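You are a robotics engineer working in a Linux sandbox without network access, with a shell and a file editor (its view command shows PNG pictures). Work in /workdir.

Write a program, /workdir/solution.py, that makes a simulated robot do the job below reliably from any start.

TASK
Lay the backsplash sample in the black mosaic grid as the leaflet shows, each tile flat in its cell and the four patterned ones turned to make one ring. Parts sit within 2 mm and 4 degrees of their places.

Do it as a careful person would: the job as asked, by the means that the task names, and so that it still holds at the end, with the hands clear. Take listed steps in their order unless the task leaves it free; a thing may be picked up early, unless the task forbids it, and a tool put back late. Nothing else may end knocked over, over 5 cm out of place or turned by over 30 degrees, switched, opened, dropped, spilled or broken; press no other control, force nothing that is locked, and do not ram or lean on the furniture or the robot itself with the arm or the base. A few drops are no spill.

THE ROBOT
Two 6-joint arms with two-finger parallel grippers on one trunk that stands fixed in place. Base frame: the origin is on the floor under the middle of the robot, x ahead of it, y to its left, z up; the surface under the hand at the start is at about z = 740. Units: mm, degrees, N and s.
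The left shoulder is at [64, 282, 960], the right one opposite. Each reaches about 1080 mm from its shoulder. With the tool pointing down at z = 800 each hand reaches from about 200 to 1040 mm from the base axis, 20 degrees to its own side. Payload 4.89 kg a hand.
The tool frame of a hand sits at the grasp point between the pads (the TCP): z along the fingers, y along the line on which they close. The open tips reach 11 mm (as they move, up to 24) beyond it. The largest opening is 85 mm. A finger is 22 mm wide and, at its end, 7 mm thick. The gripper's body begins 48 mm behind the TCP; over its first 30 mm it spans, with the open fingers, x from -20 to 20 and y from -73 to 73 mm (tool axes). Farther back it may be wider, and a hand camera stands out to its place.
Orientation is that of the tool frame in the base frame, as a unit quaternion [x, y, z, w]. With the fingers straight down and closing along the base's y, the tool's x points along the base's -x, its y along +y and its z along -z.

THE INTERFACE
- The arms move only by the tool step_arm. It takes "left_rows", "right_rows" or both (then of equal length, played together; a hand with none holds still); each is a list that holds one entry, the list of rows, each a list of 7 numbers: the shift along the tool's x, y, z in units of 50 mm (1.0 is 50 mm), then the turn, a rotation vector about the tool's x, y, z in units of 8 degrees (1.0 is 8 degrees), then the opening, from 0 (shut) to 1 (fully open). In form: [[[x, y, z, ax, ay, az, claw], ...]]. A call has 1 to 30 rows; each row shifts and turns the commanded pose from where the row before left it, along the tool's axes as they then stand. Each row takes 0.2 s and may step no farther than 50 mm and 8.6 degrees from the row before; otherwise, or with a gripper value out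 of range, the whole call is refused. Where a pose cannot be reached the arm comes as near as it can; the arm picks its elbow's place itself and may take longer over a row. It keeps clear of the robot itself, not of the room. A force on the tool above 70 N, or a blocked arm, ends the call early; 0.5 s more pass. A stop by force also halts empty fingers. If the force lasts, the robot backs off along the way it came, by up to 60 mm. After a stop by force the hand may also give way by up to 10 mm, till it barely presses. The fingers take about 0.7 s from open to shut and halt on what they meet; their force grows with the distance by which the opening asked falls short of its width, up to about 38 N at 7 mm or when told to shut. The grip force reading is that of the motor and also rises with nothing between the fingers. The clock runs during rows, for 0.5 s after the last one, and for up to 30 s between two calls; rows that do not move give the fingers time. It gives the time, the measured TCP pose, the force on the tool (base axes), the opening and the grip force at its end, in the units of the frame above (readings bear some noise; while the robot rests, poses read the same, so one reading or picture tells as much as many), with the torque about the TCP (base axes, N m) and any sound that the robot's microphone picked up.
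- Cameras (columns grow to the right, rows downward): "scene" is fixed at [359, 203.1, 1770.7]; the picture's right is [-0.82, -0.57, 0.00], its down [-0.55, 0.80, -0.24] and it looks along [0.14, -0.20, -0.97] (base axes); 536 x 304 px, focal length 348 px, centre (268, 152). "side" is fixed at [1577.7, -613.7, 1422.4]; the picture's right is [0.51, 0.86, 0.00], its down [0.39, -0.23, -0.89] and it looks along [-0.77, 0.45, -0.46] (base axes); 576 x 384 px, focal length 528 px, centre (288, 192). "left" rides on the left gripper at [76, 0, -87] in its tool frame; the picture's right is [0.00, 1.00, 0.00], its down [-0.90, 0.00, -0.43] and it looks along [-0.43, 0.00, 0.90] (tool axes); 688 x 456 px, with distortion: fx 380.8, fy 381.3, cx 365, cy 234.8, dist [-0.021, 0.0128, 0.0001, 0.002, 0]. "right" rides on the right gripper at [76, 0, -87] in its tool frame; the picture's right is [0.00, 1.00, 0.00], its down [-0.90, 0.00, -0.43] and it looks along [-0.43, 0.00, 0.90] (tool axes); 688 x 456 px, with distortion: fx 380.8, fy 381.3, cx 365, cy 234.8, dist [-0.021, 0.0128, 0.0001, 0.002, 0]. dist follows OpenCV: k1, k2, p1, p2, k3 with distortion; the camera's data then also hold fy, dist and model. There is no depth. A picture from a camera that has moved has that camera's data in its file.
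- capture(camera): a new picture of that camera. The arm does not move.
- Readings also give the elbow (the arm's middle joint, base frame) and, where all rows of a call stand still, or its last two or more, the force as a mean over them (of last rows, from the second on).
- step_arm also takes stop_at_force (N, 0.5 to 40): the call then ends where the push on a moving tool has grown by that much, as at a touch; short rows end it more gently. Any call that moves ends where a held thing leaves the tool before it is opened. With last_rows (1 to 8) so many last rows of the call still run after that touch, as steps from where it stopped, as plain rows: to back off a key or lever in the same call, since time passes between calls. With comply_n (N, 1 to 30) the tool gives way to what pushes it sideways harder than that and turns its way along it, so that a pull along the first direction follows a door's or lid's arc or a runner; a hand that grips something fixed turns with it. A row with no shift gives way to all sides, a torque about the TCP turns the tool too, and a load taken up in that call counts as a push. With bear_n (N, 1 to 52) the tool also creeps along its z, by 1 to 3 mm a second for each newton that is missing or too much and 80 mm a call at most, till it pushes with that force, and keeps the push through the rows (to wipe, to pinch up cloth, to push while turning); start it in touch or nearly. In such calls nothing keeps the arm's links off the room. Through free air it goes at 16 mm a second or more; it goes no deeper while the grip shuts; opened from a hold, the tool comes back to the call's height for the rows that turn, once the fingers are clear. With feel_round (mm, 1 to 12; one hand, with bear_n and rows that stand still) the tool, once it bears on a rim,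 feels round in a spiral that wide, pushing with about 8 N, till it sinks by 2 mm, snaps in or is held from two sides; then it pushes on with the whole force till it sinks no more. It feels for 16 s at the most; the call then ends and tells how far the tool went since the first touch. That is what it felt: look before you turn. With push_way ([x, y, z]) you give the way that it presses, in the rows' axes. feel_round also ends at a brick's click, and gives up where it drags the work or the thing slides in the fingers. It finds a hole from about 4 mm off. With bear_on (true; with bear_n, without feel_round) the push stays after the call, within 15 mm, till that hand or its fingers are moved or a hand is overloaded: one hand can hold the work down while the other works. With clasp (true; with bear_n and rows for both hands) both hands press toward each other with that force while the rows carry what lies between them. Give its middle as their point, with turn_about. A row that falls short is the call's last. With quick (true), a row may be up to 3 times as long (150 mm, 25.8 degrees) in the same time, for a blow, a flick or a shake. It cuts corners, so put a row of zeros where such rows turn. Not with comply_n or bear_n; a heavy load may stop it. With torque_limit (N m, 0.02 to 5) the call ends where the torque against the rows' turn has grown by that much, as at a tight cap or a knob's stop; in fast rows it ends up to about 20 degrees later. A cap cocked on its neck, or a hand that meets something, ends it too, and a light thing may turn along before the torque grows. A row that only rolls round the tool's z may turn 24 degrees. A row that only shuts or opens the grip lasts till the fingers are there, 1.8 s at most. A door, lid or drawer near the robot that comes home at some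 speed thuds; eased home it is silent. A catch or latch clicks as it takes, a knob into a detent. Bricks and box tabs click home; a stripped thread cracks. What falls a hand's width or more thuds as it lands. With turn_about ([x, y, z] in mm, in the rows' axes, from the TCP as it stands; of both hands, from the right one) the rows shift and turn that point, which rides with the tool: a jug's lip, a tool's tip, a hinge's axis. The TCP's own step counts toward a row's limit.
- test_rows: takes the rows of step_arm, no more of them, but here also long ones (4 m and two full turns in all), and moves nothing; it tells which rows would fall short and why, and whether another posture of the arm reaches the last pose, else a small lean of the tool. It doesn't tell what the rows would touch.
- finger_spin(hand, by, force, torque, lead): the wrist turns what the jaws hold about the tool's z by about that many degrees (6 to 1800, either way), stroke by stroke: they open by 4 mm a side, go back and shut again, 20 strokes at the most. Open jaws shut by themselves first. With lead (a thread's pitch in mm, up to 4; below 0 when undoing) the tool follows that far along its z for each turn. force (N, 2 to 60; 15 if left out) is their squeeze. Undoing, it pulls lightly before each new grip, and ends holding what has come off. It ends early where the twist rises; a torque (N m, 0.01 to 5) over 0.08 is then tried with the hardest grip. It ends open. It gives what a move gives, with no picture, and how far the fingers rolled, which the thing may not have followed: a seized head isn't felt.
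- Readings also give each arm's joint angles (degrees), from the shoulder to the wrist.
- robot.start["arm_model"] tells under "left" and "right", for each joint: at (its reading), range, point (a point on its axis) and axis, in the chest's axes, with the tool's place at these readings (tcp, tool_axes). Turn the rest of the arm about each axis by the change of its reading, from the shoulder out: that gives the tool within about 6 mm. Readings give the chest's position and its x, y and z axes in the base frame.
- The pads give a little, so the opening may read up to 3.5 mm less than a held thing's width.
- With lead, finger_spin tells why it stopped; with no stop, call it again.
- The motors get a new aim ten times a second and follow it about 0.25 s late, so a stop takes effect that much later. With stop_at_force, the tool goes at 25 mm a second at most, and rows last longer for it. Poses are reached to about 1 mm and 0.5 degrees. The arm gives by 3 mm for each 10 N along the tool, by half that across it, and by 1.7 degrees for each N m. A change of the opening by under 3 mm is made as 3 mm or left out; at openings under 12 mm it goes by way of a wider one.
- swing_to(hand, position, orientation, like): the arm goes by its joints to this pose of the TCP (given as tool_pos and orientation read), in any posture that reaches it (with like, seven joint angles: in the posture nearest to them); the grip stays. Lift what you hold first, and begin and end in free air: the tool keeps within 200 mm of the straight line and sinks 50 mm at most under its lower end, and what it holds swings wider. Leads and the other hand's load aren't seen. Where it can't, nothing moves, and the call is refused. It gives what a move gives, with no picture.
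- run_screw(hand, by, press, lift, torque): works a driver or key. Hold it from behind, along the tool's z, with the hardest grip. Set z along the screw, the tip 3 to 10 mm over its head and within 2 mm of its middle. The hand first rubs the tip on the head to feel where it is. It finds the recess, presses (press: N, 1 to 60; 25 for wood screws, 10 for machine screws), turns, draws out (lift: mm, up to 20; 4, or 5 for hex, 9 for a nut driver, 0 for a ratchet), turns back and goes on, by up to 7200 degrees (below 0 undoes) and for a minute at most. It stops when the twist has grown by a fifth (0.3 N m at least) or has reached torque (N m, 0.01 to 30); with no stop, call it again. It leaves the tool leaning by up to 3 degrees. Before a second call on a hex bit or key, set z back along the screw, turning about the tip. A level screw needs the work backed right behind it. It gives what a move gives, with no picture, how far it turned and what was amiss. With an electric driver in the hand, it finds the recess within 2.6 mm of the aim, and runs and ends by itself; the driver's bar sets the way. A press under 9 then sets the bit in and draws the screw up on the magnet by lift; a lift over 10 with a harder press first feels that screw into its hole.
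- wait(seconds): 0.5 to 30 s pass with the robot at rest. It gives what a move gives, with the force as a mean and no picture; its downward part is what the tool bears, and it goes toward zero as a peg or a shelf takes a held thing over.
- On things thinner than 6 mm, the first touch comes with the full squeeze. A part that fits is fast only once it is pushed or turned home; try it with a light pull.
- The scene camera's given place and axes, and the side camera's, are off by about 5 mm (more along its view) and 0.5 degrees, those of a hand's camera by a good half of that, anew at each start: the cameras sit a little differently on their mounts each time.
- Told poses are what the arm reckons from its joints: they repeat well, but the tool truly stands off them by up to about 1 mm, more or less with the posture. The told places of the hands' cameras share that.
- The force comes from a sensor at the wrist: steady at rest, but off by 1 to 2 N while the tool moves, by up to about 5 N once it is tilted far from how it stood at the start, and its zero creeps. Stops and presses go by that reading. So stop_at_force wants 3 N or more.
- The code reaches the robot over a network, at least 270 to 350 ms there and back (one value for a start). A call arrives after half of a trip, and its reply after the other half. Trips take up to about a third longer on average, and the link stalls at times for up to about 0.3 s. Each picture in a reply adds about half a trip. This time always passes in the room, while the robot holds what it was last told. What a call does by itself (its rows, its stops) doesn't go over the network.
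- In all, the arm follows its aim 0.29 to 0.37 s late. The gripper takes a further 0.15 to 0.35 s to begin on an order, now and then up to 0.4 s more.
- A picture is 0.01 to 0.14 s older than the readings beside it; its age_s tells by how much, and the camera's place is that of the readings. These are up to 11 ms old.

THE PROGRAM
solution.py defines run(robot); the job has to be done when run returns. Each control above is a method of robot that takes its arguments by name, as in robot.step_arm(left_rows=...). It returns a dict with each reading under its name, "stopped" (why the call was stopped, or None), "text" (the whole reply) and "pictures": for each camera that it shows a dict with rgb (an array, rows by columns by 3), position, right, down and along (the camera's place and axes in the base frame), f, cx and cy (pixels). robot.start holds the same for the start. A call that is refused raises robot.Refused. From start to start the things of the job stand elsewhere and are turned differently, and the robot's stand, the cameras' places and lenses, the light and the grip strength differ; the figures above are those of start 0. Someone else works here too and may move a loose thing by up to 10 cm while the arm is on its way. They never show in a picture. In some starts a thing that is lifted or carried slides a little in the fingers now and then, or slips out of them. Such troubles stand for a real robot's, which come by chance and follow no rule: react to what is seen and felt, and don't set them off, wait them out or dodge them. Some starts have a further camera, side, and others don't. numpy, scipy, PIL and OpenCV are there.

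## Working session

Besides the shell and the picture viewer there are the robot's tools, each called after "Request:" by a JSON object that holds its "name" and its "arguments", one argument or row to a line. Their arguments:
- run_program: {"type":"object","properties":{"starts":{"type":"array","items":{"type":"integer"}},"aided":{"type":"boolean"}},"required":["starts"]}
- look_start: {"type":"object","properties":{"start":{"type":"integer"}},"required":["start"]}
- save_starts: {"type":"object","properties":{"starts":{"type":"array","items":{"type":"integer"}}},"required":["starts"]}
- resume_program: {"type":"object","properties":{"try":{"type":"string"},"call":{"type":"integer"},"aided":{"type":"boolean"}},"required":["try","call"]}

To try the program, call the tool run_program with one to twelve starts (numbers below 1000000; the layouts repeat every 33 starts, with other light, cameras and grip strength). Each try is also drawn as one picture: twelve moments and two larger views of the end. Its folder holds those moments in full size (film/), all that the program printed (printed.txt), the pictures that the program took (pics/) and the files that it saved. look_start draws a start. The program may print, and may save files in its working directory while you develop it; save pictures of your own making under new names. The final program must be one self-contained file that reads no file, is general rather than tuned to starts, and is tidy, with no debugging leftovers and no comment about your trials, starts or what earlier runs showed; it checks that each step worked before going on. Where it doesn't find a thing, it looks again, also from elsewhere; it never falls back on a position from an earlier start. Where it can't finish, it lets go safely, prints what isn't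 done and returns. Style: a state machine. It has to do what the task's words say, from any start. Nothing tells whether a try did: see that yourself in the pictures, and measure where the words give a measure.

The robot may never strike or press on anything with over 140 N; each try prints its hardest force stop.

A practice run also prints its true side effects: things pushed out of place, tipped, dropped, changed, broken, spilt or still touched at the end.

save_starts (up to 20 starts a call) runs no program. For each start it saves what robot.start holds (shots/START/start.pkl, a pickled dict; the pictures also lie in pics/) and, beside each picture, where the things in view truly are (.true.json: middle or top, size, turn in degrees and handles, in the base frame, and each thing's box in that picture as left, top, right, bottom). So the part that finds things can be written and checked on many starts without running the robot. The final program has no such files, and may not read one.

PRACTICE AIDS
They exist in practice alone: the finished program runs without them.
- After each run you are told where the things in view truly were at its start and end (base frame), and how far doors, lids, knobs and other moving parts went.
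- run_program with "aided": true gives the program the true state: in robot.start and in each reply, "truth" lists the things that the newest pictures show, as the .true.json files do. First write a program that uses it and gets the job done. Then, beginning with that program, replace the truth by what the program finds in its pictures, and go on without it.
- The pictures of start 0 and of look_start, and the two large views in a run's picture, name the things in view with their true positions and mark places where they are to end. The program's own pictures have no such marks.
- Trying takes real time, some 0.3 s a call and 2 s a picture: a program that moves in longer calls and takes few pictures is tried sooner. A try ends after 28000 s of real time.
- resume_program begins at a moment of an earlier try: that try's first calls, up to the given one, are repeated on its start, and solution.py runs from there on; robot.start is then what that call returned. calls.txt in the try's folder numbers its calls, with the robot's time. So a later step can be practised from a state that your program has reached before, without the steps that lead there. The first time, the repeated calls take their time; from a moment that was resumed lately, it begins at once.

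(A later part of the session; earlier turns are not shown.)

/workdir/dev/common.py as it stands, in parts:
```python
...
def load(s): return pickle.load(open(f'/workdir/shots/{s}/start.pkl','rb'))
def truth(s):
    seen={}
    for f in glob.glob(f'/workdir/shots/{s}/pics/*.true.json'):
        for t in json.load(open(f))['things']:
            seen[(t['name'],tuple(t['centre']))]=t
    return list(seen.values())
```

```bash
cd /workdir/dev; cat parts/40_room.py parts/50_arm.py; cat collect.py; cat t_st.py; cat common.py
```

```text
# ------------------------------------------------------------------ the room

AREA_LOW, AREA_HIGH = np.array([100.0, -760.0]), np.array([1400.0, 760.0])


def stereo_points(first, *others):
    """Points of whatever shows edges in neighbouring pictures, by a sweep in depth."""
    height, width = first.grey.shape
    pixels = np.stack(np.meshgrid(np.arange(width), np.arange(height)), -1).astype(float)
    rays = first.rays(pixels.reshape(-1, 2)).reshape(height, width, 3)
    free = first.sees(first.eye + 300 * rays, border=6)

    def detail(view):
        smooth = cv2.GaussianBlur(view.grey, (0, 0), 0.8)
        return np.log(smooth + 20) - cv2.GaussianBlur(np.log(smooth + 20), (0, 0), 3.0)

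    def window(image):
        return cv2.blur(image, (9, 9))

    own = detail(first)
    power = window(own * own)
    theirs = [np.dstack([detail(view), free]).astype(np.float32) for view in others]
    nearness = np.linspace(1 / 170, 1 / 3000, 200)
    coarse = rays[::4, ::4]
    spots = (pixels / 4).astype(np.float32)
    scores = np.empty((len(nearness), height, width), np.float16)
    for k, near in enumerate(nearness):
        score = np.ones_like(own)
        for view, image in zip(others, theirs):
            where = first.sample(view.project(first.eye + coarse / near).astype(np.float32), spots)
            warped = cv2.remap(image, where, None, cv2.INTER_LINEAR)
            other, seen = cv2.split(warped)
            match = 2 * window(own * other) / (power + window(other * other) + 1e-5)
            score = np.minimum(score, np.where(seen > 0.99, match, 0.8))
        scores[k] = score
    best = scores.argmax(0)
    rows, cols = np.nonzero(free & (power > 0.025 ** 2) & (scores.max(0) > 0.82))
    curves, best = scores[:, rows, cols].astype(np.float32), best[rows, cols]
    away = np.abs(np.arange(len(nearness))[:, None] - best) > 4
    single = np.where(away, curves, -1).max(0) < curves.max(0) - 0.04
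    return first.eye + rays[rows, cols][single] / nearness[best[single], None]


# ------------------------------------------------------------------ the arms
#
# An aim is [x, y, z, lean x, lean y, yaw] of a TCP. The lean says which way and
# how far the fingers point off the vertical; the camera looks along the yaw.

DOWN = Rotation.from_euler("y", np.pi)
OPEN = 85.0
ROW_SHIFT, ROW_TURN, MOST_ROWS = 50.0, 8 * DEG, 30


class Trouble(Exception):
    """A step did not work out."""


def axes_of(aims):
    aims = np.asarray(aims, float)
    zero = np.zeros_like(aims[..., 0])
    lean = Rotation.from_rotvec(np.stack([aims[..., 4], -aims[..., 3], zero], -1))
    return (lean * Rotation.from_rotvec(np.stack([zero, zero, aims[..., 5]], -1)) * DOWN).as_matrix()


def tool_frame(aim):
    frame = np.eye(4)
    frame[:3, :3], frame[:3, 3] = axes_of(aim), aim[:3]
    return frame


def aim_of(frame):
    point = frame[:3, 2]
    lean = unit(point[:2]) * np.arctan2(np.hypot(*point[:2]), -point[2])
    upright = Rotation.from_rotvec([-lean[1], lean[0], 0]).as_matrix() @ frame[:3, :3]
    return np.r_[frame[:3, 3], lean, np.arctan2(-upright[1, 0], -upright[0, 0])]


def moved(aim, x=0.0, y=0.0, z=0.0):
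    return np.asarray(aim, float) + [x, y, z, 0, 0, 0]


def at_height(aim, z):
    return moved(aim, z=z - aim[2])


def between(aims, shift, turn):
    """The way through the aims, in steps no longer than these."""
    way = [aims[0]]
    for a, b in zip(aims, aims[1:]):
        count = max(np.linalg.norm(b[:3] - a[:3]) / shift,
                    (abs(b[5] - a[5]) + np.linalg.norm(b[3:5] - a[3:5])) / turn)
        way += list(np.linspace(a, b, int(np.ceil(count - 1e-6)) + 1)[1:])
    return np.array(way)


def hand_spheres(width):
    """Centres (tool frame) and radii of balls that hold the gripper and its camera."""
    half, tip = width / 2, tip_length(width)
    balls = [(0, 0, z, 42) for z in (-85, -115, -145, -175, -205, -240, -265)]
    balls += [(50, 0, -115, 24), (86, 0, -104, 33)]
    for s in (1, -1):
        balls += [(0, s * (half + 5), tip - 24, 16), (0, s * (half + 10), tip - 45, 20),
                  (0, s * min(half + 22, 54), -52, 22), (0, s * 42, -72, 24)]
    return np.array(balls, float)


class Arm:
    def __init__(self, robot, side, readings):
        self.robot, self.side, self.readings = robot, side, readings
        model = robot.start["arm_model"][side]
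        point, axis = np.array(model["point"]), np.array(model["axis"])

        def apart(p, joint):
            return np.linalg.norm(np.cross(p - point[joint], axis[joint]))

        self.base = point[0] + robot.start["chest position"]
        self.upper, self.fore = apart(point[3], 1), apart(point[4], 3)
        self.wrist, self.hand = apart(point[5], 6), apart(np.array(model["tcp"]), 5)
        across = np.cross(UP, np.cross(axis[1], UP))
        self.offsets = [(point[k] - point[0]) @ across for k in (1, 3, 5)]
        self.roll_range = model["range"][6][1] * DEG
        self.lens = np.linalg.inv(self.tool) @ camera_frame(robot.start["pictures"][side])
        self.mount, self.calibrated = np.zeros(6), False
        self.opening = OPEN

    @property
    def tool(self):
        frame = np.eye(4)
        frame[:3, :3] = Rotation.from_quat(self.readings[self.side + "_orientation"]).as_matrix()
        frame[:3, 3] = self.readings[self.side + "_tool_pos"]
        return frame

    @property
    def aim(self):
        return self.unwound(aim_of(self.tool))

    @property
    def width(self):
        return self.readings[self.side + "_gripper_width"]

    @property
    def force(self):
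        return np.array(self.readings[self.side + "_ft_force"], float)

    def bearing(self, wrists):
        """The heading of the plane in which the arm stands to put its wrist there."""
        way = wrists - self.base
        reach = np.maximum(np.hypot(way[..., 0], way[..., 1]), abs(self.offsets[2]) + 1)
        return np.arctan2(way[..., 1], way[..., 0]) - np.arcsin(self.offsets[2] / reach)

    def unwound(self, aims):
        """The same aims, with the yaws that the last joint can take."""
        aims = np.array(aims, float)
        ahead = self.bearing(aims[..., :3] - self.hand * axes_of(aims)[..., 2])
        aims[..., 5] = ahead + wrap(aims[..., 5] - ahead)
        return aims

    def posture(self, aims, width):
        """For each aim: mm of reach to spare (below 0 if none), and balls that hold the arm."""
        axes = axes_of(aims)
        wrist = aims[:, :3] - self.hand * axes[:, :, 2]
        bearing = self.bearing(wrist)
        ahead = np.c_[heading(bearing), np.zeros(len(aims))]
        across = np.cross(UP, ahead)
        link = unit(np.cross(axes[:, :, 2], across))
        knuckle = wrist - self.wrist * link
        u, v = ((knuckle - self.base) * ahead).sum(1), knuckle[:, 2] - self.base[2]
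        span = np.hypot(u, v)
        spare = np.minimum(self.upper + self.fore - span, span - 190)
        roll = np.arctan2((np.cross(-axes[:, :, 0], link) * axes[:, :, 2]).sum(1),
                          -(axes[:, :, 0] * link).sum(1))
        roll += np.round((aims[:, 5] - bearing - roll) / (2 * np.pi)) * 2 * np.pi
        spare[np.abs(roll) > self.roll_range - 4 * DEG] = -100
        spare[np.abs((axes[:, :, 2] * across).sum(1)) > np.cos(25 * DEG)] = -100
        bend = np.clip((self.upper ** 2 + span ** 2 - self.fore ** 2) / (2 * self.upper * span), -1, 1)
        rise = np.arctan2(v, u) + np.arccos(bend)
        elbow = self.base + self.upper * (np.cos(rise)[:, None] * ahead + np.sin(rise)[:, None] * UP)
        end = knuckle - self.offsets[2] * across
        upper, fore = self.offsets[0] * across, self.offsets[1] * across
        capsules = [(self.base + upper, elbow + upper, 56, 9), (elbow + upper, elbow + fore, 62, 3),
                    (elbow + fore, end + fore, 42, 11), (end + fore - 0.15 * upper, knuckle, 44, 5),
                    (knuckle - 25 * link, wrist, 44, 4)]
        hand = hand_spheres(width)
        centres = [a + k * (b - a) for a, b, _, count in capsules for k in np.linspace(0, 1, count)]
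        centres = np.concatenate([np.stack(centres, 1),
                                  aims[:, None, :3] + np.einsum("nij,kj->nki", axes, hand[:, :3])], 1)
        radii = np.r_[[r for _, _, r, count in capsules for _ in range(count)], hand[:, 3]]
        return spare, centres, radii

    def rows(self, aims, step):
        way = between([self.aim, *aims], step, ROW_TURN)
        axes, rows = axes_of(way), []
        for k in range(1, len(way)):
            shift = (way[k, :3] - way[k - 1, :3]) @ axes[k - 1] / ROW_SHIFT
            turn = Rotation.from_matrix(axes[k - 1].T @ axes[k]).as_rotvec() / ROW_TURN
            rows.append([*map(float, shift), *map(float, turn), self.opening / OPEN])
        return rows

    def still(self, count):
        return [[0.0] * 6 + [self.opening / OPEN]] * count

    def play(self, rows, **options):
        """Plays rows; tells why they were stopped, if they were."""
        for k in range(0, len(rows), MOST_ROWS):
            reply = self.robot.step_arm(**{self.side + "_rows": [rows[k:k + MOST_ROWS]]}, **options)
            self.readings.update(reply)
            if reply["stopped"]:
                return reply["stopped"]
        return None

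    def move(self, *aims, step=45.0, **options):
        return self.play(self.rows(aims, step) + self.still(1), **options)

    def grip(self, opening):
        self.opening = float(np.clip(opening, 0, OPEN))
        return self.play(self.still(3))

    def look(self):
        picture = self.robot.capture(camera=self.side)["pictures"][self.side]
        return View(picture, self.mount, camera_frame(picture) @ np.linalg.inv(self.lens), self.width)


"""Lays the backsplash sample in the mosaic grid, in the leaflet's order.

Lengths are in mm and angles in radians. A pose of a tile or of the grid is
[x, y, z, roll, pitch, yaw] of its middle in the base frame.
"""
import itertools
from dataclasses import dataclass, field

import cv2
import numpy as np
from scipy import ndimage
from scipy.spatial.transform import Rotation

DEG = np.pi / 180
UP = np.array([0.0, 0.0, 1.0])

# ---------------------------------------------------------------- the things

TABLE_Z = 740.0
GRID_SIZE = np.array([236.0, 276.0, 20.0])
GRID_FLOOR = 5.0        # heights over the grid's middle
GRID_RIDGE = 10.0
GRID_PLATE = 2.0
RIB_FOOT = 1.5          # half widths of a rib
RIB_CREST = 0.2


@dataclass(frozen=True)
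class Kind:
    name: str
    size: tuple
    rounding: float
    turns: int          # in how many ways it looks the same from above


PATTERNED = Kind("patterned", (48.0, 48.0, 10.0), 1.5, 1)
WHITE = Kind("long white", (100.0, 48.0, 10.0), 1.5, 2)
GREEN = Kind("green", (48.0, 48.0, 10.0), 1.5, 4)
LINER = Kind("blue liner", (100.0, 16.0, 16.0), 3.0, 2)
KINDS = (PATTERNED, WHITE, GREEN, LINER)

# The leaflet's steps: kind, x, y and yaw in the grid. A patterned tile has its
# yellow corner at its own (-x, -y), so these yaws turn the arcs into one ring.
PLAN = (
    [(PATTERNED, 26 * sx, 26 * sy, q * 90 * DEG)
     for q, (sx, sy) in enumerate([(1, 1), (-1, 1), (-1, -1), (1, -1)])]
    + [(WHITE, 0, 78 * s, 0.0) for s in (1, -1)]
    + [(WHITE, 78 * s, 0, 90 * DEG) for s in (1, -1)]
    + [(GREEN, 78 * sx, 78 * sy, 0.0) for sx in (1, -1) for sy in (1, -1)]
    + [(LINER, 52 * sx, 114 * sy, 0.0) for sx in (1, -1) for sy in (1, -1)]
)

RIBS = (
    [((104 * s, -124), (104 * s, 124)) for s in (1, -1)]
    + [((52 * s, -104), (52 * s, 104)) for s in (1, -1)]
    + [((0, 104 * s), (0, 124 * s)) for s in (1, -1)]
    + [((-104, y * s), (104, y * s)) for y in (52, 104, 124) for s in (1, -1)]
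    + [((0, -52), (0, 52)), ((-52, 0), (52, 0))]
)

# ------------------------------------------------------------------ geometry


def unit(v):
    v = np.asarray(v, float)
    return v / np.maximum(np.linalg.norm(v, axis=-1, keepdims=True), 1e-12)


def wrap(angle, period=2 * np.pi):
    return (angle + period / 2) % period - period / 2


def heading(angle):
    return np.stack([np.cos(angle), np.sin(angle)], -1)


def turned(xy, angle):
    xy = np.asarray(xy, float)
    c, s = np.cos(angle), np.sin(angle)
    return np.stack([c * xy[..., 0] - s * xy[..., 1], s * xy[..., 0] + c * xy[..., 1]], -1)


def frame_of(pose):
    """The 4 x 4 matrix of a pose."""
    frame = np.eye(4)
    frame[:3, :3] = Rotation.from_euler("xyz", pose[3:6]).as_matrix()
    frame[:3, 3] = pose[:3]
    return frame


def pose_of(frame):
    return np.r_[frame[:3, 3], Rotation.from_matrix(frame[:3, :3]).as_euler("xyz")]


def apply(frame, points):
    return points @ frame[:3, :3].T + frame[:3, 3]


def box(frame, size, centre=(0, 0, 0)):
    """A solid that can hide things from a camera."""
    return frame @ frame_of([*centre, 0, 0, 0]), np.asarray(size, float) / 2


def outline(xy, yaw, size, step=4.0):
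    """Points round a rectangle."""
    a, b = size[0] / 2, size[1] / 2
    corners = np.array([(a, b), (-a, b), (-a, -b), (a, -b), (a, b)])
    points = [np.linspace(p, q, int(np.linalg.norm(q - p) / step) + 2)
              for p, q in zip(corners, corners[1:])]
    return np.asarray(xy[:2]) + turned(np.vstack(points), yaw)


def gap_to(points, pose, size):
    """How far the points lie outside a rectangle (negative inside)."""
    over = np.abs(turned(points - pose[:2], -pose[5])) - np.asarray(size[:2]) / 2
    return np.linalg.norm(np.maximum(over, 0), axis=-1) + np.minimum(over.max(-1), 0)


def tip_length(width):
    """How far the finger tips reach beyond the TCP at an opening."""
    return np.interp(width, [0, 17, 34, 48, 60, 73, 85], [23.7, 23.8, 22.9, 21.2, 18.7, 15.3, 10.7])


def gripper_boxes(tool, width):
    tip, half = tip_length(width), width / 2
    boxes = []
    for s in (1, -1):
        boxes += [box(tool, (25, 9.5, 42), (0, s * (half + 3.7), tip - 20)),
                  box(tool, (22, 13, 50), (0, s * (half + 13), tip - 28)),
                  box(tool, (40, 80, 45), (0, s * (half + 36), tip - 58))]
    return boxes


def robust_solve(residuals, start, mean, sigma, scale, rounds=4):
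    """Least squares that disregards outliers, with a prior on every unknown."""
    x = np.array(start, float)
    steps = np.minimum(sigma, 1.0) * 1e-3
    for _ in range(rounds):
        r = residuals(x)
        slopes = np.stack([(residuals(x + d) - r) / s for d, s in zip(np.diag(steps), steps)], 1)
        weight = 1 / (1 + (r / scale) ** 2) ** 2 / max(scale, 1.0) ** 2
        normal = slopes.T @ (slopes * weight[:, None]) + np.diag(1 / sigma ** 2)
        x -= np.linalg.solve(normal, slopes.T @ (weight * r) + (x - mean) / sigma ** 2)
    return x, np.sqrt(np.diag(np.linalg.inv(normal)))


# -------------------------------------------------------------------- seeing


def camera_frame(picture):
    frame = np.eye(4)
    axes = np.array([picture["right"], picture["down"], picture["along"]], float).T
    frame[:3, :3] = Rotation.from_matrix(axes).as_matrix()
    frame[:3, 3] = picture["position"]
    return frame


class View:
< truncated lines 381-458 >
...ints, tangents, outward = points[seen], tangents[seen], outward[seen]
    if len(points) == 0:
        return Edges(view, points, points[:, :2], points[:, :2], 0)
    at = view.project(apply(frame, points))
    along = unit(view.project(apply(frame, points + tangents)) - at)
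    normals = along[:, ::-1] * [1, -1]
    normals *= np.sign(((view.project(apply(frame, points + outward)) - at) * normals).sum(-1))[:, None]
    offsets = np.arange(-reach - 1.5, reach + 1.6, 0.5)
    across = at[:, None] + offsets[:, None] * normals[:, None]
    profiles = np.mean([view.sample(view.rgb, across + k * along[:, None]) for k in (-1.5, 0, 1.5)], 0)
    strength = contrast(profiles[:, :-4], profiles[:, 4:], points)
    offsets = offsets[2:-2]
    middle = strength[:, 1:-1]
    peaks = (middle >= strength[:, :-2]) & (middle > strength[:, 2:]) & (middle > 1)
    merit = np.where(peaks, np.sqrt(np.abs(middle)) * np.exp(-0.5 * (offsets[1:-1] / reach) ** 2), 0)
    rows, best = np.flatnonzero(merit.max(1) > 0), merit.argmax(1) + 1
    before, top, after = (strength[rows, best[rows] + k] for k in (-1, 0, 1))
    shift = offsets[best[rows]] + 0.25 * (before - after) / (before - 2 * top + after)
    return Edges(view, points[rows], at[rows] + shift[:, None] * normals[rows], normals[rows], len(points))


@dataclass
class Fit:
    pose: np.ndarray
    spread: np.ndarray
    support: int        # outline points that the picture bears out
    share: float        # of those in sight
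    edges: list


def fit_outline(views, contour_for, contrast, pose, sigma, slack, others=()):
    """Moves a body, at most about `slack` mm, till its outline meets the pictures'."""
    mean = np.array(pose, float)
    pose, spread, edges = mean, sigma, []
    for share in (1, 0.6, 0.35, 0, 0):
        frame, edges, scale = frame_of(pose), [], 0
        for view in views:
            reach = max(2.0, round(share * slack * view.focal[0] / np.linalg.norm(view.eye - pose[:3])))
            eye = (view.eye - frame[:3, 3]) @ frame[:3, :3]
            edges.append(trace(view, frame, contour_for(eye), contrast, reach, others))
            scale = max(scale, reach * 0.5)
        if sum(len(e.points) for e in edges) < 8:
            return Fit(mean, sigma, 0, 0.0, [])
        pose, spread = robust_solve(lambda x: np.concatenate([e.misses(frame_of(x)) for e in edges]),
                                    pose, mean, sigma, scale, rounds=3)
    support = sum(int((np.abs(e.misses(frame_of(pose))) < 1.0).sum()) for e in edges)
    return Fit(pose, spread, support, support / sum(e.sought for e in edges), edges)


def line_contour(start, end, step, trim, outward, profile, eye):
    """One side of a long straight body: of its cross-section's corners, given
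    as (outward, up), the one that stands out farthest as seen from the eye."""
    start, end = np.array([*start, 0.0]), np.array([*end, 0.0])
    tangent, length = unit(end - start), np.linalg.norm(end - start)
    eye_out, eye_up = (eye - start) @ outward, eye[2]
    out, up = max(profile, key=lambda c: (c[0] - eye_out) / (eye_up - c[1]))
    spots = np.linspace(trim, length - trim, max(2, int((length - 2 * trim) / step) + 1))
    points = start + spots[:, None] * tangent + out * outward + up * UP
    return points, np.tile(tangent, (len(spots), 1)), np.tile(outward, (len(spots), 1))


def grid_contour(eye):
    parts = []
    for start, end in RIBS:
        side = np.cross(unit(np.subtract([*end, 0], [*start, 0])), UP)
        for s in (1, -1):
            parts.append(line_contour(start, end, 5.0, 5.0, s * side,
                                      [(RIB_FOOT, GRID_FLOOR), (RIB_CREST, GRID_RIDGE)], eye))
    a, b, c = GRID_SIZE / 2
    corners = [(a, b), (-a, b), (-a, -b), (a, -b), (a, b)]
    for start, end in zip(corners, corners[1:]):
        side = np.cross(unit(np.subtract([*end, 0], [*start, 0])), UP)
        parts.append(line_contour(start, end, 6.0, 5.0, side, [(0, -c), (0, GRID_PLATE)], eye))
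    return tuple(np.vstack(p) for p in zip(*parts))


def dark_to_light(inner, outer, _points):
    inner, outer = inner.mean(-1), outer.mean(-1)
    return (outer - inner) / 7.0 * (outer > 1.15 * inner)


# ------------------------------------------------------------------ the arms
#
# An aim is [x, y, z, lean x, lean y, yaw] of a TCP. The lean says which way and
# how far the fingers point off the vertical; the camera looks along the yaw.

DOWN = Rotation.from_euler("y", np.pi)
OPEN = 85.0
ROW_SHIFT, ROW_TURN, MOST_ROWS = 50.0, 8 * DEG, 30


class Trouble(Exception):
    """A step did not work out."""


def axes_of(aims):
    aims = np.asarray(aims, float)
    zero = np.zeros_like(aims[..., 0])
    lean = Rotation.from_rotvec(np.stack([aims[..., 4], -aims[..., 3], zero], -1))
    return (lean * Rotation.from_rotvec(np.stack([zero, zero, aims[..., 5]], -1)) * DOWN).as_matrix()


def tool_frame(aim):
    frame = np.eye(4)
    frame[:3, :3], frame[:3, 3] = axes_of(aim), aim[:3]
    return frame


def aim_of(frame):
    point = frame[:3, 2]
    lean = unit(point[:2]) * np.arctan2(np.hypot(*point[:2]), -point[2])
    upright = Rotation.from_rotvec([-lean[1], lean[0], 0]).as_matrix() @ frame[:3, :3]
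    return np.r_[frame[:3, 3], lean, np.arctan2(-upright[1, 0], -upright[0, 0])]


def moved(aim, x=0.0, y=0.0, z=0.0):
    return np.asarray(aim, float) + [x, y, z, 0, 0, 0]


def at_height(aim, z):
    return moved(aim, z=z - aim[2])


def between(aims, shift, turn):
    """The way through the aims, in steps no longer than these."""
    way = [aims[0]]
    for a, b in zip(aims, aims[1:]):
        count = max(np.linalg.norm(b[:3] - a[:3]) / shift,
                    (abs(b[5] - a[5]) + np.linalg.norm(b[3:5] - a[3:5])) / turn)
        way += list(np.linspace(a, b, int(np.ceil(count - 1e-6)) + 1)[1:])
    return np.array(way)


def hand_spheres(width):
    """Centres (tool frame) and radii of balls that hold the gripper and its camera."""
    half, tip = width / 2, tip_length(width)
    balls = [(0, 0, z, 42) for z in (-85, -115, -145, -175, -205, -240, -265)]
    balls += [(50, 0, -115, 24), (86, 0, -104, 33)]
    for s in (1, -1):
        balls += [(0, s * (half + 5), tip - 24, 16), (0, s * (half + 10), tip - 45, 20),
                  (0, s * min(half + 22, 54), -52, 22), (0, s * 42, -72, 24)]
    return np.array(balls, float)


class Arm:
    def __init__(self, robot, side, readings):
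        self.robot, self.side, self.readings = robot, side, readings
        model = robot.start["arm_model"][side]
        point, axis = np.array(model["point"]), np.array(model["axis"])

        def apart(p, joint):
            return np.linalg.norm(np.cross(p - point[joint], axis[joint]))

        self.base = point[0] + robot.start["chest position"]
        self.upper, self.fore = apart(point[3], 1), apart(point[4], 3)
        self.wrist, self.hand = apart(point[5], 6), apart(np.array(model["tcp"]), 5)
        across = np.cross(UP, np.cross(axis[1], UP))
        self.offsets = [(point[k] - point[0]) @ across for k in (1, 3, 5)]
        self.roll_range = model["range"][6][1] * DEG
        self.lens = np.linalg.inv(self.tool) @ camera_frame(robot.start["pictures"][side])
        self.mount, self.calibrated = np.zeros(6), False
        self.opening = OPEN

    @property
    def tool(self):
        frame = np.eye(4)
        frame[:3, :3] = Rotation.from_quat(self.readings[self.side + "_orientation"]).as_matrix()
        frame[:3, 3] = self.readings[self.side + "_tool_pos"]
        return frame

    @property
    def aim(self):
        return self.unwound(aim_of(self.tool))

    @property
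    def width(self):
        return self.readings[self.side + "_gripper_width"]

    @property
    def force(self):
        return np.array(self.readings[self.side + "_ft_force"], float)

    def bearing(self, wrists):
        """The heading of the plane in which the arm stands to put its wrist there."""
        way = wrists - self.base
        reach = np.maximum(np.hypot(way[..., 0], way[..., 1]), abs(self.offsets[2]) + 1)
        return np.arctan2(way[..., 1], way[..., 0]) - np.arcsin(self.offsets[2] / reach)

    def unwound(self, aims):
        """The same aims, with the yaws that the last joint can take."""
        aims = np.array(aims, float)
        ahead = self.bearing(aims[..., :3] - self.hand * axes_of(aims)[..., 2])
        aims[..., 5] = ahead + wrap(aims[..., 5] - ahead)
        return aims

    def posture(self, aims, width):
        """For each aim: mm of reach to spare (below 0 if none), and balls that hold the arm."""
        axes = axes_of(aims)
        wrist = aims[:, :3] - self.hand * axes[:, :, 2]
        bearing = self.bearing(wrist)
        ahead = np.c_[heading(bearing), np.zeros(len(aims))]
        across = np.cross(UP, ahead)
        link = unit(np.cross(axes[:, :, 2], across))
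        knuckle = wrist - self.wrist * link
        u, v = ((knuckle - self.base) * ahead).sum(1), knuckle[:, 2] - self.base[2]
        span = np.hypot(u, v)
        spare = np.minimum(self.upper + self.fore - span, span - 190)
        roll = np.arctan2((np.cross(-axes[:, :, 0], link) * axes[:, :, 2]).sum(1),
                          -(axes[:, :, 0] * link).sum(1))
        roll += np.round((aims[:, 5] - bearing - roll) / (2 * np.pi)) * 2 * np.pi
        spare[np.abs(roll) > self.roll_range - 4 * DEG] = -100
        spare[np.abs((axes[:, :, 2] * across).sum(1)) > np.cos(25 * DEG)] = -100
        bend = np.clip((self.upper ** 2 + span ** 2 - self.fore ** 2) / (2 * self.upper * span), -1, 1)
        rise = np.arctan2(v, u) + np.arccos(bend)
        elbow = self.base + self.upper * (np.cos(rise)[:, None] * ahead + np.sin(rise)[:, None] * UP)
        end = knuckle - self.offsets[2] * across
        upper, fore = self.offsets[0] * across, self.offsets[1] * across
        capsules = [(self.base + upper, elbow + upper, 56, 9), (elbow + upper, elbow + fore, 62, 3),
                    (elbow + fore, end + fore, 42, 11), (end + fore - 0.15 * upper, knuckle, 44, 5),
                    (knuckle - 25 * link, wrist, 44, 4)]
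        hand = hand_spheres(width)
        centres = [a + k * (b - a) for a, b, _, count in capsules for k in np.linspace(0, 1, count)]
        centres = np.concatenate([np.stack(centres, 1),
                                  aims[:, None, :3] + np.einsum("nij,kj->nki", axes, hand[:, :3])], 1)
        radii = np.r_[[r for _, _, r, count in capsules for _ in range(count)], hand[:, 3]]
        return spare, centres, radii

    def rows(self, aims, step):
        way = between([self.aim, *aims], step, ROW_TURN)
        axes, rows = axes_of(way), []
        for k in range(1, len(way)):
            shift = (way[k, :3] - way[k - 1, :3]) @ axes[k - 1] / ROW_SHIFT
            turn = Rotation.from_matrix(axes[k - 1].T @ axes[k]).as_rotvec() / ROW_TURN
            rows.append([*map(float, shift), *map(float, turn), self.opening / OPEN])
        return rows

    def still(self, count):
        return [[0.0] * 6 + [self.opening / OPEN]] * count

    def play(self, rows, **options):
        """Plays rows; tells why they were stopped, if they were."""
        for k in range(0, len(rows), MOST_ROWS):
            reply = self.robot.step_arm(**{self.side + "_rows": [rows[k:k + MOST_ROWS]]}, **options)
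            self.readings.update(reply)
            if reply["stopped"]:
                return reply["stopped"]
        return None

    def move(self, *aims, step=45.0, **options):
        return self.play(self.rows(aims, step) + self.still(1), **options)

    def grip(self, opening):
        self.opening = float(np.clip(opening, 0, OPEN))
        return self.play(self.still(3))

    def look(self):
        picture = self.robot.capture(camera=self.side)["pictures"][self.side]
        return View(picture, self.mount, camera_frame(picture) @ np.linalg.inv(self.lens), self.width)


import pickle
def run(robot):
    readings=dict(robot.start); arms=[Arm(robot,s,readings) for s in ('left','right')]; log=[]
    def snap(a,tag):
        p=robot.capture(camera=a.side)['pictures'][a.side]; log.append((tag,a.side,p,camera_frame(p)@np.linalg.inv(a.lens),a.width))
    def both(f):
        rows=[a.rows(f(a,s),45) for a,s in zip(arms,(1,-1))]; n=max(map(len,rows))+1
        rows=[r+a.still(n-len(r)) for r,a in zip(rows,arms)]
        r=robot.step_arm(left_rows=[rows[0]],right_rows=[rows[1]]); readings.update(r)
        for l in r['text'].split('\n'):
            if 'reach' in l or 'stopp' in l: print(l)
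    both(lambda a,s:[at_height(a.aim,1150)])
    for lean,x,z in ((-9,455,1245),(27,490,1280)):
        for k,(dx,dy) in enumerate(((0,0),(0,80),(1,0))):
            t=(lean+25)*DEG
            both(lambda a,s:[np.array([x-70*dx*np.cos(t),s*(230+dy),z-70*dx*np.sin(t),lean*DEG,0,0])])
            for a in arms: snap(a,f'high {lean} {k}')
    both(lambda a,s:[np.array([330,s*520,1240,0,0,0])])
    r=robot.capture(camera='scene'); log.append(('scene','scene',r['pictures']['scene'],None,0))
    g=[t for t in r['truth'] if t['name']=='mosaic grid'][0]; yaw=((g['yaw']+135)%180-135)*DEG
    for u,v in ((-270,-30),(0,-90),(300,-20)):
        P=np.array(g['centre'][:2])+turned([u,v],yaw); a=arms[0] if P[1]>100 and yaw<-20*DEG else arms[1]
        d=P-a.base[:2]; D=np.linalg.norm(d); e=d/D; cam=np.clip(D-60,300,720); t=np.arctan2(D-cam,430); lean=max(t-18*DEG,-10*DEG)
        aim=np.r_[a.base[:2]+e*(cam+76),1090,e*lean,np.arctan2(e[1],e[0])]
        if P[0]<450: aim=np.r_[P+[80,0],1090,0,0,a.bearing(np.r_[P,0])-160*DEG if a.side=='right' else 0]
        a.move(at_height(aim,1150),aim); snap(a,f'mid {u}')
        a.move(at_height(aim,1150),np.array([330,520*np.sign(a.base[1]),1240,0,0,0]))
    pickle.dump(log,open('log.pkl','wb'))
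import sol, pickle, sys, time, numpy as np, cv2
from sol import *
def views(f):
    log=pickle.load(open(f,'rb')); return [(l[0],l[1],View(l[2],tool=l[3],width=l[4])) for l in log]
if __name__=='__main__':
  out=[]
  for f in sys.argv[1:]:
    V=views(f); P=[]; t=time.time()
    tags=sorted(set(v[0][:-2] for v in V if v[0].startswith('high')))
    for tag in tags:
        for side in ('left','right'):
            P.append(stereo_points(*[v[2] for v in V if v[0][:-2]==tag and v[1]==side]))
    print([len(p) for p in P],time.time()-t)
    P=np.vstack(P); P=P[np.argsort(P[:,2])]; im=np.zeros((650,760,3),np.uint8)
    lut=cv2.applyColorMap(np.arange(256,dtype=np.uint8),cv2.COLORMAP_JET)[:,0]
    for p in P:
        r,c=int((1400-p[0])/2),int((760-p[1])/2)
        if 0<=r<650 and 0<=c<760 and p[2]>700: im[r,c]=(90,90,90) if p[2]<780 else lut[int(np.clip((p[2]-780)/300*255,0,255))]
    out.append(im)
  cv2.imwrite('a.png',np.hstack(out))
import pickle, json, glob, numpy as np, cv2
def load(s): return pickle.load(open(f'/workdir/shots/{s}/start.pkl','rb'))
def truth(s):
    seen={}
    for f in glob.glob(f'/workdir/shots/{s}/pics/*.true.json'):
        for t in json.load(open(f))['things']:
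            seen[(t['name'],tuple(t['centre']))]=t
    return list(seen.values())
```

View /workdir/start0/pics/000_scene.png

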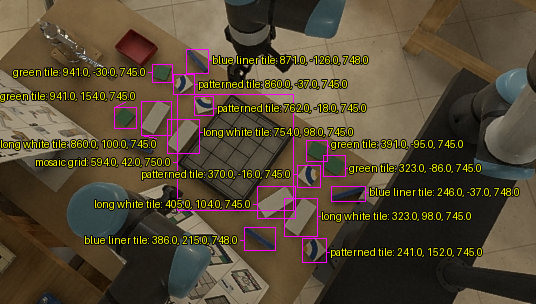

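```bash
cd /workdir/dev; cat t_rib.py; cat build.sh; python3 - <<'E'
from common import *
for t in truth(1): print(t)
E
ls ../runs/009_start33 ../runs/009_start33/* | head -50
```

```text
import sol, pickle, numpy as np, cv2
from sol import *
log=pickle.load(open('../runs/006_start30/log.pkl','rb'))
V=[]
for tag,p,T,pos,q in log:
    if tag.startswith('grid') or tag in('near pat','touch green','near blue','up green'):
        tool=np.eye(4); tool[:3,:3]=Rotation.from_quat(q).as_matrix(); tool[:3,3]=pos
        w=85 if tag.startswith('grid') else {'near pat':40.4,'touch green':39.6,'near blue':8,'up green':52.8}[tag]
        V.append(View(p,tool=tool,width=w))
g=np.array([698,-36,750,0,0,-45*DEG]); sig=np.array([10,10,5,DEG,DEG,3*DEG])
def draw(v,f,name):
    im=cv2.resize(v.rgb,None,fx=2,fy=2,interpolation=cv2.INTER_CUBIC).clip(0,255).astype(np.uint8)
    e=f.edges[0]
    for p,m in zip(v.project(apply(frame_of(f.pose),e.points)),e.misses(frame_of(f.pose))):
        cv2.circle(im,tuple(np.round((p*2+.5)*8).astype(int)),10,(0,255,0) if abs(m)<.5 else (255,0,0),-1,shift=3)
    cv2.imwrite(name,im[...,::-1])
F=[fit_outline([v],grid_contour,dark_to_light,g,sig,8) for v in V]
for f in F: print(f.pose[:3].round(2),(f.pose[3:]/DEG).round(2),f.support,round(f.share,2),np.median(np.abs(f.edges[0].misses(frame_of(f.pose)))).round(2))
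draw(V[9],F[9],'a.png')
# profile offsets per class
E=[f.edges[0] for f in F]
def cls(e):
    P=e.points; fr=(np.abs(P[:,0])>117)|(np.abs(P[:,1])>137)
    return np.where(fr,np.where(P[:,2]<0,2,3),np.where(P[:,2]>7,1,0))
def res(x):
    out=[]
    for k,e in enumerate(E):
        pose=F[k].pose+x[9+6*k:15+6*k]; c=cls(e); P=e.points.copy()
        P[:,2]+=np.array([x[4],0,x[5],x[6]])[c]
        fr=frame_of(pose); m=((e.view.project(apply(fr,P))-e.found)*e.normals).sum(-1)
        out.append(m+x[c]*381/e.view.depth(apply(fr,P))+x[7])
    return np.concatenate(out)
n=9+6*len(E); s=np.r_[np.ones(9)*2,np.tile([2,2,2,.02,.02,.02],len(E))]
x,sp=robust_solve(res,np.zeros(n),np.zeros(n),s,0.7,6)
print('out foot,crest,framebottom,frametop',x[:4].round(2),'dz floor,bottom,plate',x[4:7].round(2),'px',x[7].round(2),np.median(np.abs(res(x))))
for dc in (-0.5,0,0.5):
  for v in V: v.centre=np.array([365,234.8])+dc
  def res2(x):
    for v in V: v.remount(x[:6])
    return np.concatenate([e.misses(frame_of(x[6:])) for e in E])
  m=np.r_[np.zeros(6),g]; x,sp=robust_solve(res2,m,m,np.array([3,3,4,.01,.01,.01,10,10,.02,1e-4,1e-4,.1]),1.0,10)
  print(dc,x[:3].round(2),(x[3:6]/DEG).round(2),x[6:9].round(2),x[11]/DEG,np.median(np.abs(res2(x))))
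#!/bin/bash
cd /workdir/dev; cat parts/[0-9]*.py > sol.py
{'name': 'mosaic grid', 'centre': [827.0, -29.0, 750.0], 'size': [236.0, 276.0, 20.0], 'yaw': -86.0, 'tilt': 0, 'foot_top_z': [740.0, 760.0], 'box': [32, 260, 294, 448]}
{'name': 'patterned tile', 'centre': [672.0, 156.0, 745.0], 'size': [48.0, 48.0, 10.0], 'yaw': 78.0, 'tilt': 0, 'foot_top_z': [740.0, 750.0], 'box': [299, 228, 353, 280]}
{'name': 'long white tile', 'centre': [631.0, -44.0, 745.0], 'size': [100.0, 48.0, 10.0], 'yaw': 77.0, 'tilt': 0, 'foot_top_z': [740.0, 750.0], 'box': [66, 183, 176, 250]}
{'name': 'green tile', 'centre': [788.0, 303.0, 745.0], 'size': [48.0, 48.0, 10.0], 'yaw': -117.0, 'tilt': 0, 'foot_top_z': [740.0, 750.0], 'box': [428, 318, 486, 365]}
{'name': 'blue liner tile', 'centre': [662.0, 311.0, 748.0], 'size': [100.0, 16.0, 16.0], 'yaw': -20.0, 'tilt': 0, 'foot_top_z': [740.0, 756.0], 'box': [450, 200, 509, 290]}
{'name': 'patterned tile', 'centre': [748.0, -212.0, 745.0], 'size': [48.0, 48.0, 10.0], 'yaw': -94.0, 'tilt': 0, 'foot_top_z': [740.0, 750.0], 'box': [-3, 294, 35, 334]}
{'name': 'long white tile', 'centre': [848.0, -204.0, 745.0], 'size': [100.0, 48.0, 10.0], 'yaw': 0.0, 'tilt': 0, 'foot_top_z': [740.0, 750.0], 'box': [6, 345, 78, 410]}
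{'name': 'green tile', 'centre': [671.0, -199.0, 745.0], 'size': [48.0, 48.0, 10.0], 'yaw': -95.0, 'tilt': 0, 'foot_top_z': [740.0, 750.0], 'box': [-3, 232, 20, 277]}
{'name': 'blue liner tile', 'centre': [719.0, -374.0, 748.0], 'size': [100.0, 16.0, 16.0], 'yaw': -14.0, 'tilt': 0, 'foot_top_z': [740.0, 756.0]}
{'name': 'patterned tile', 'centre': [763.0, 181.0, 745.0], 'size': [48.0, 48.0, 10.0], 'yaw': 4.0, 'tilt': 0, 'foot_top_z': [740.0, 750.0], 'box': [327, 304, 374, 344]}
{'name': 'long white tile', 'centre': [921.0, 246.0, 745.0], 'size': [100.0, 48.0, 10.0], 'yaw': 12.0, 'tilt': 0, 'foot_top_z': [740.0, 750.0], 'box': [377, 388, 426, 450]}
{'name': 'green tile', 'centre': [673.0, 237.0, 745.0], 'size': [48.0, 48.0, 10.0], 'yaw': -102.0, 'tilt': 0, 'foot_top_z': [740.0, 750.0], 'box': [376, 229, 433, 280]}
{'name': 'blue liner tile', 'centre': [899.0, 151.0, 748.0], 'size': [100.0, 16.0, 16.0], 'yaw': 154.0, 'tilt': 0, 'foot_top_z': [740.0, 756.0], 'box': [309, 380, 351, 440]}
{'name': 'patterned tile', 'centre': [857.0, -313.0, 745.0], 'size': [48.0, 48.0, 10.0], 'yaw': 57.0, 'tilt': 0, 'foot_top_z': [740.0, 750.0]}
{'name': 'long white tile', 'centre': [957.0, -231.0, 745.0], 'size': [100.0, 48.0, 10.0], 'yaw': -83.0, 'tilt': 0, 'foot_top_z': [740.0, 750.0], 'box': [38, 422, 61, 428]}
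{'name': 'green tile', 'centre': [741.0, -309.0, 745.0], 'size': [48.0, 48.0, 10.0], 'yaw': -75.0, 'tilt': 0, 'foot_top_z': [740.0, 750.0]}
../runs/009_start33/calls.txt
../runs/009_start33/film.png
../runs/009_start33/log.pkl
../runs/009_start33/printed.txt
../runs/009_start33/solution.py

../runs/009_start33:
calls.txt
film
film.png
log.pkl
pics
printed.txt
solution.py

../runs/009_start33/film:
00_0s.png
01_5s.png
02_11s.png
03_16s.png
04_23s.png
05_24s.png
06_24s.png
07_29s.png
08_34s.png
09_43s.png
10_48s.png
11_53s.png

../runs/009_start33/pics:
000_left.json
000_left.png
000_right.json
000_right.png
000_scene.json
000_scene.png
000_side.json
000_side.png
003_left.json
003_left.png
004_right.json
004_right.png
007_left.json
007_left.png
008_right.json
008_right.png
010_left.json
010_left.png
012_right.json
012_right.png
```

```bash
cd /workdir/dev; cat > mont.py <<'E'
import pickle,sys,numpy as np,cv2
def montage(ims,cols,w=None,labels=None):
    if w: ims=[cv2.resize(i,(w,int(w*456/688)),interpolation=cv2.INTER_AREA) for i in ims]
    ims=[np.ascontiguousarray(np.clip(i,0,255).astype(np.uint8)) for i in ims]
    if labels:
        for i,l in zip(ims,labels): cv2.putText(i,str(l),(3,12),0,0.45,(255,255,0),1)
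    while len(ims)%cols: ims.append(np.zeros_like(ims[0]))
    return np.vstack([np.hstack(ims[k:k+cols]) for k in range(0,len(ims),cols)])
def save(name,im): cv2.imwrite(name,np.clip(im,0,255).astype(np.uint8)[...,::-1])
E
python3 - <<'E'
from mont import *
ims=[];lab=[]
for s in (33,35,40,41,44,46):
    log=pickle.load(open(f'../runs/009_start{s}/log.pkl','rb'))
    for l in log:
        if l[0] in('scene',) or l[0].startswith('mid'): ims.append(l[2]['rgb']);lab.append(f'{s} {l[0]} {l[1]}')
save('a.png',montage(ims,4,440,lab))
E
```

```text
(no output)
```

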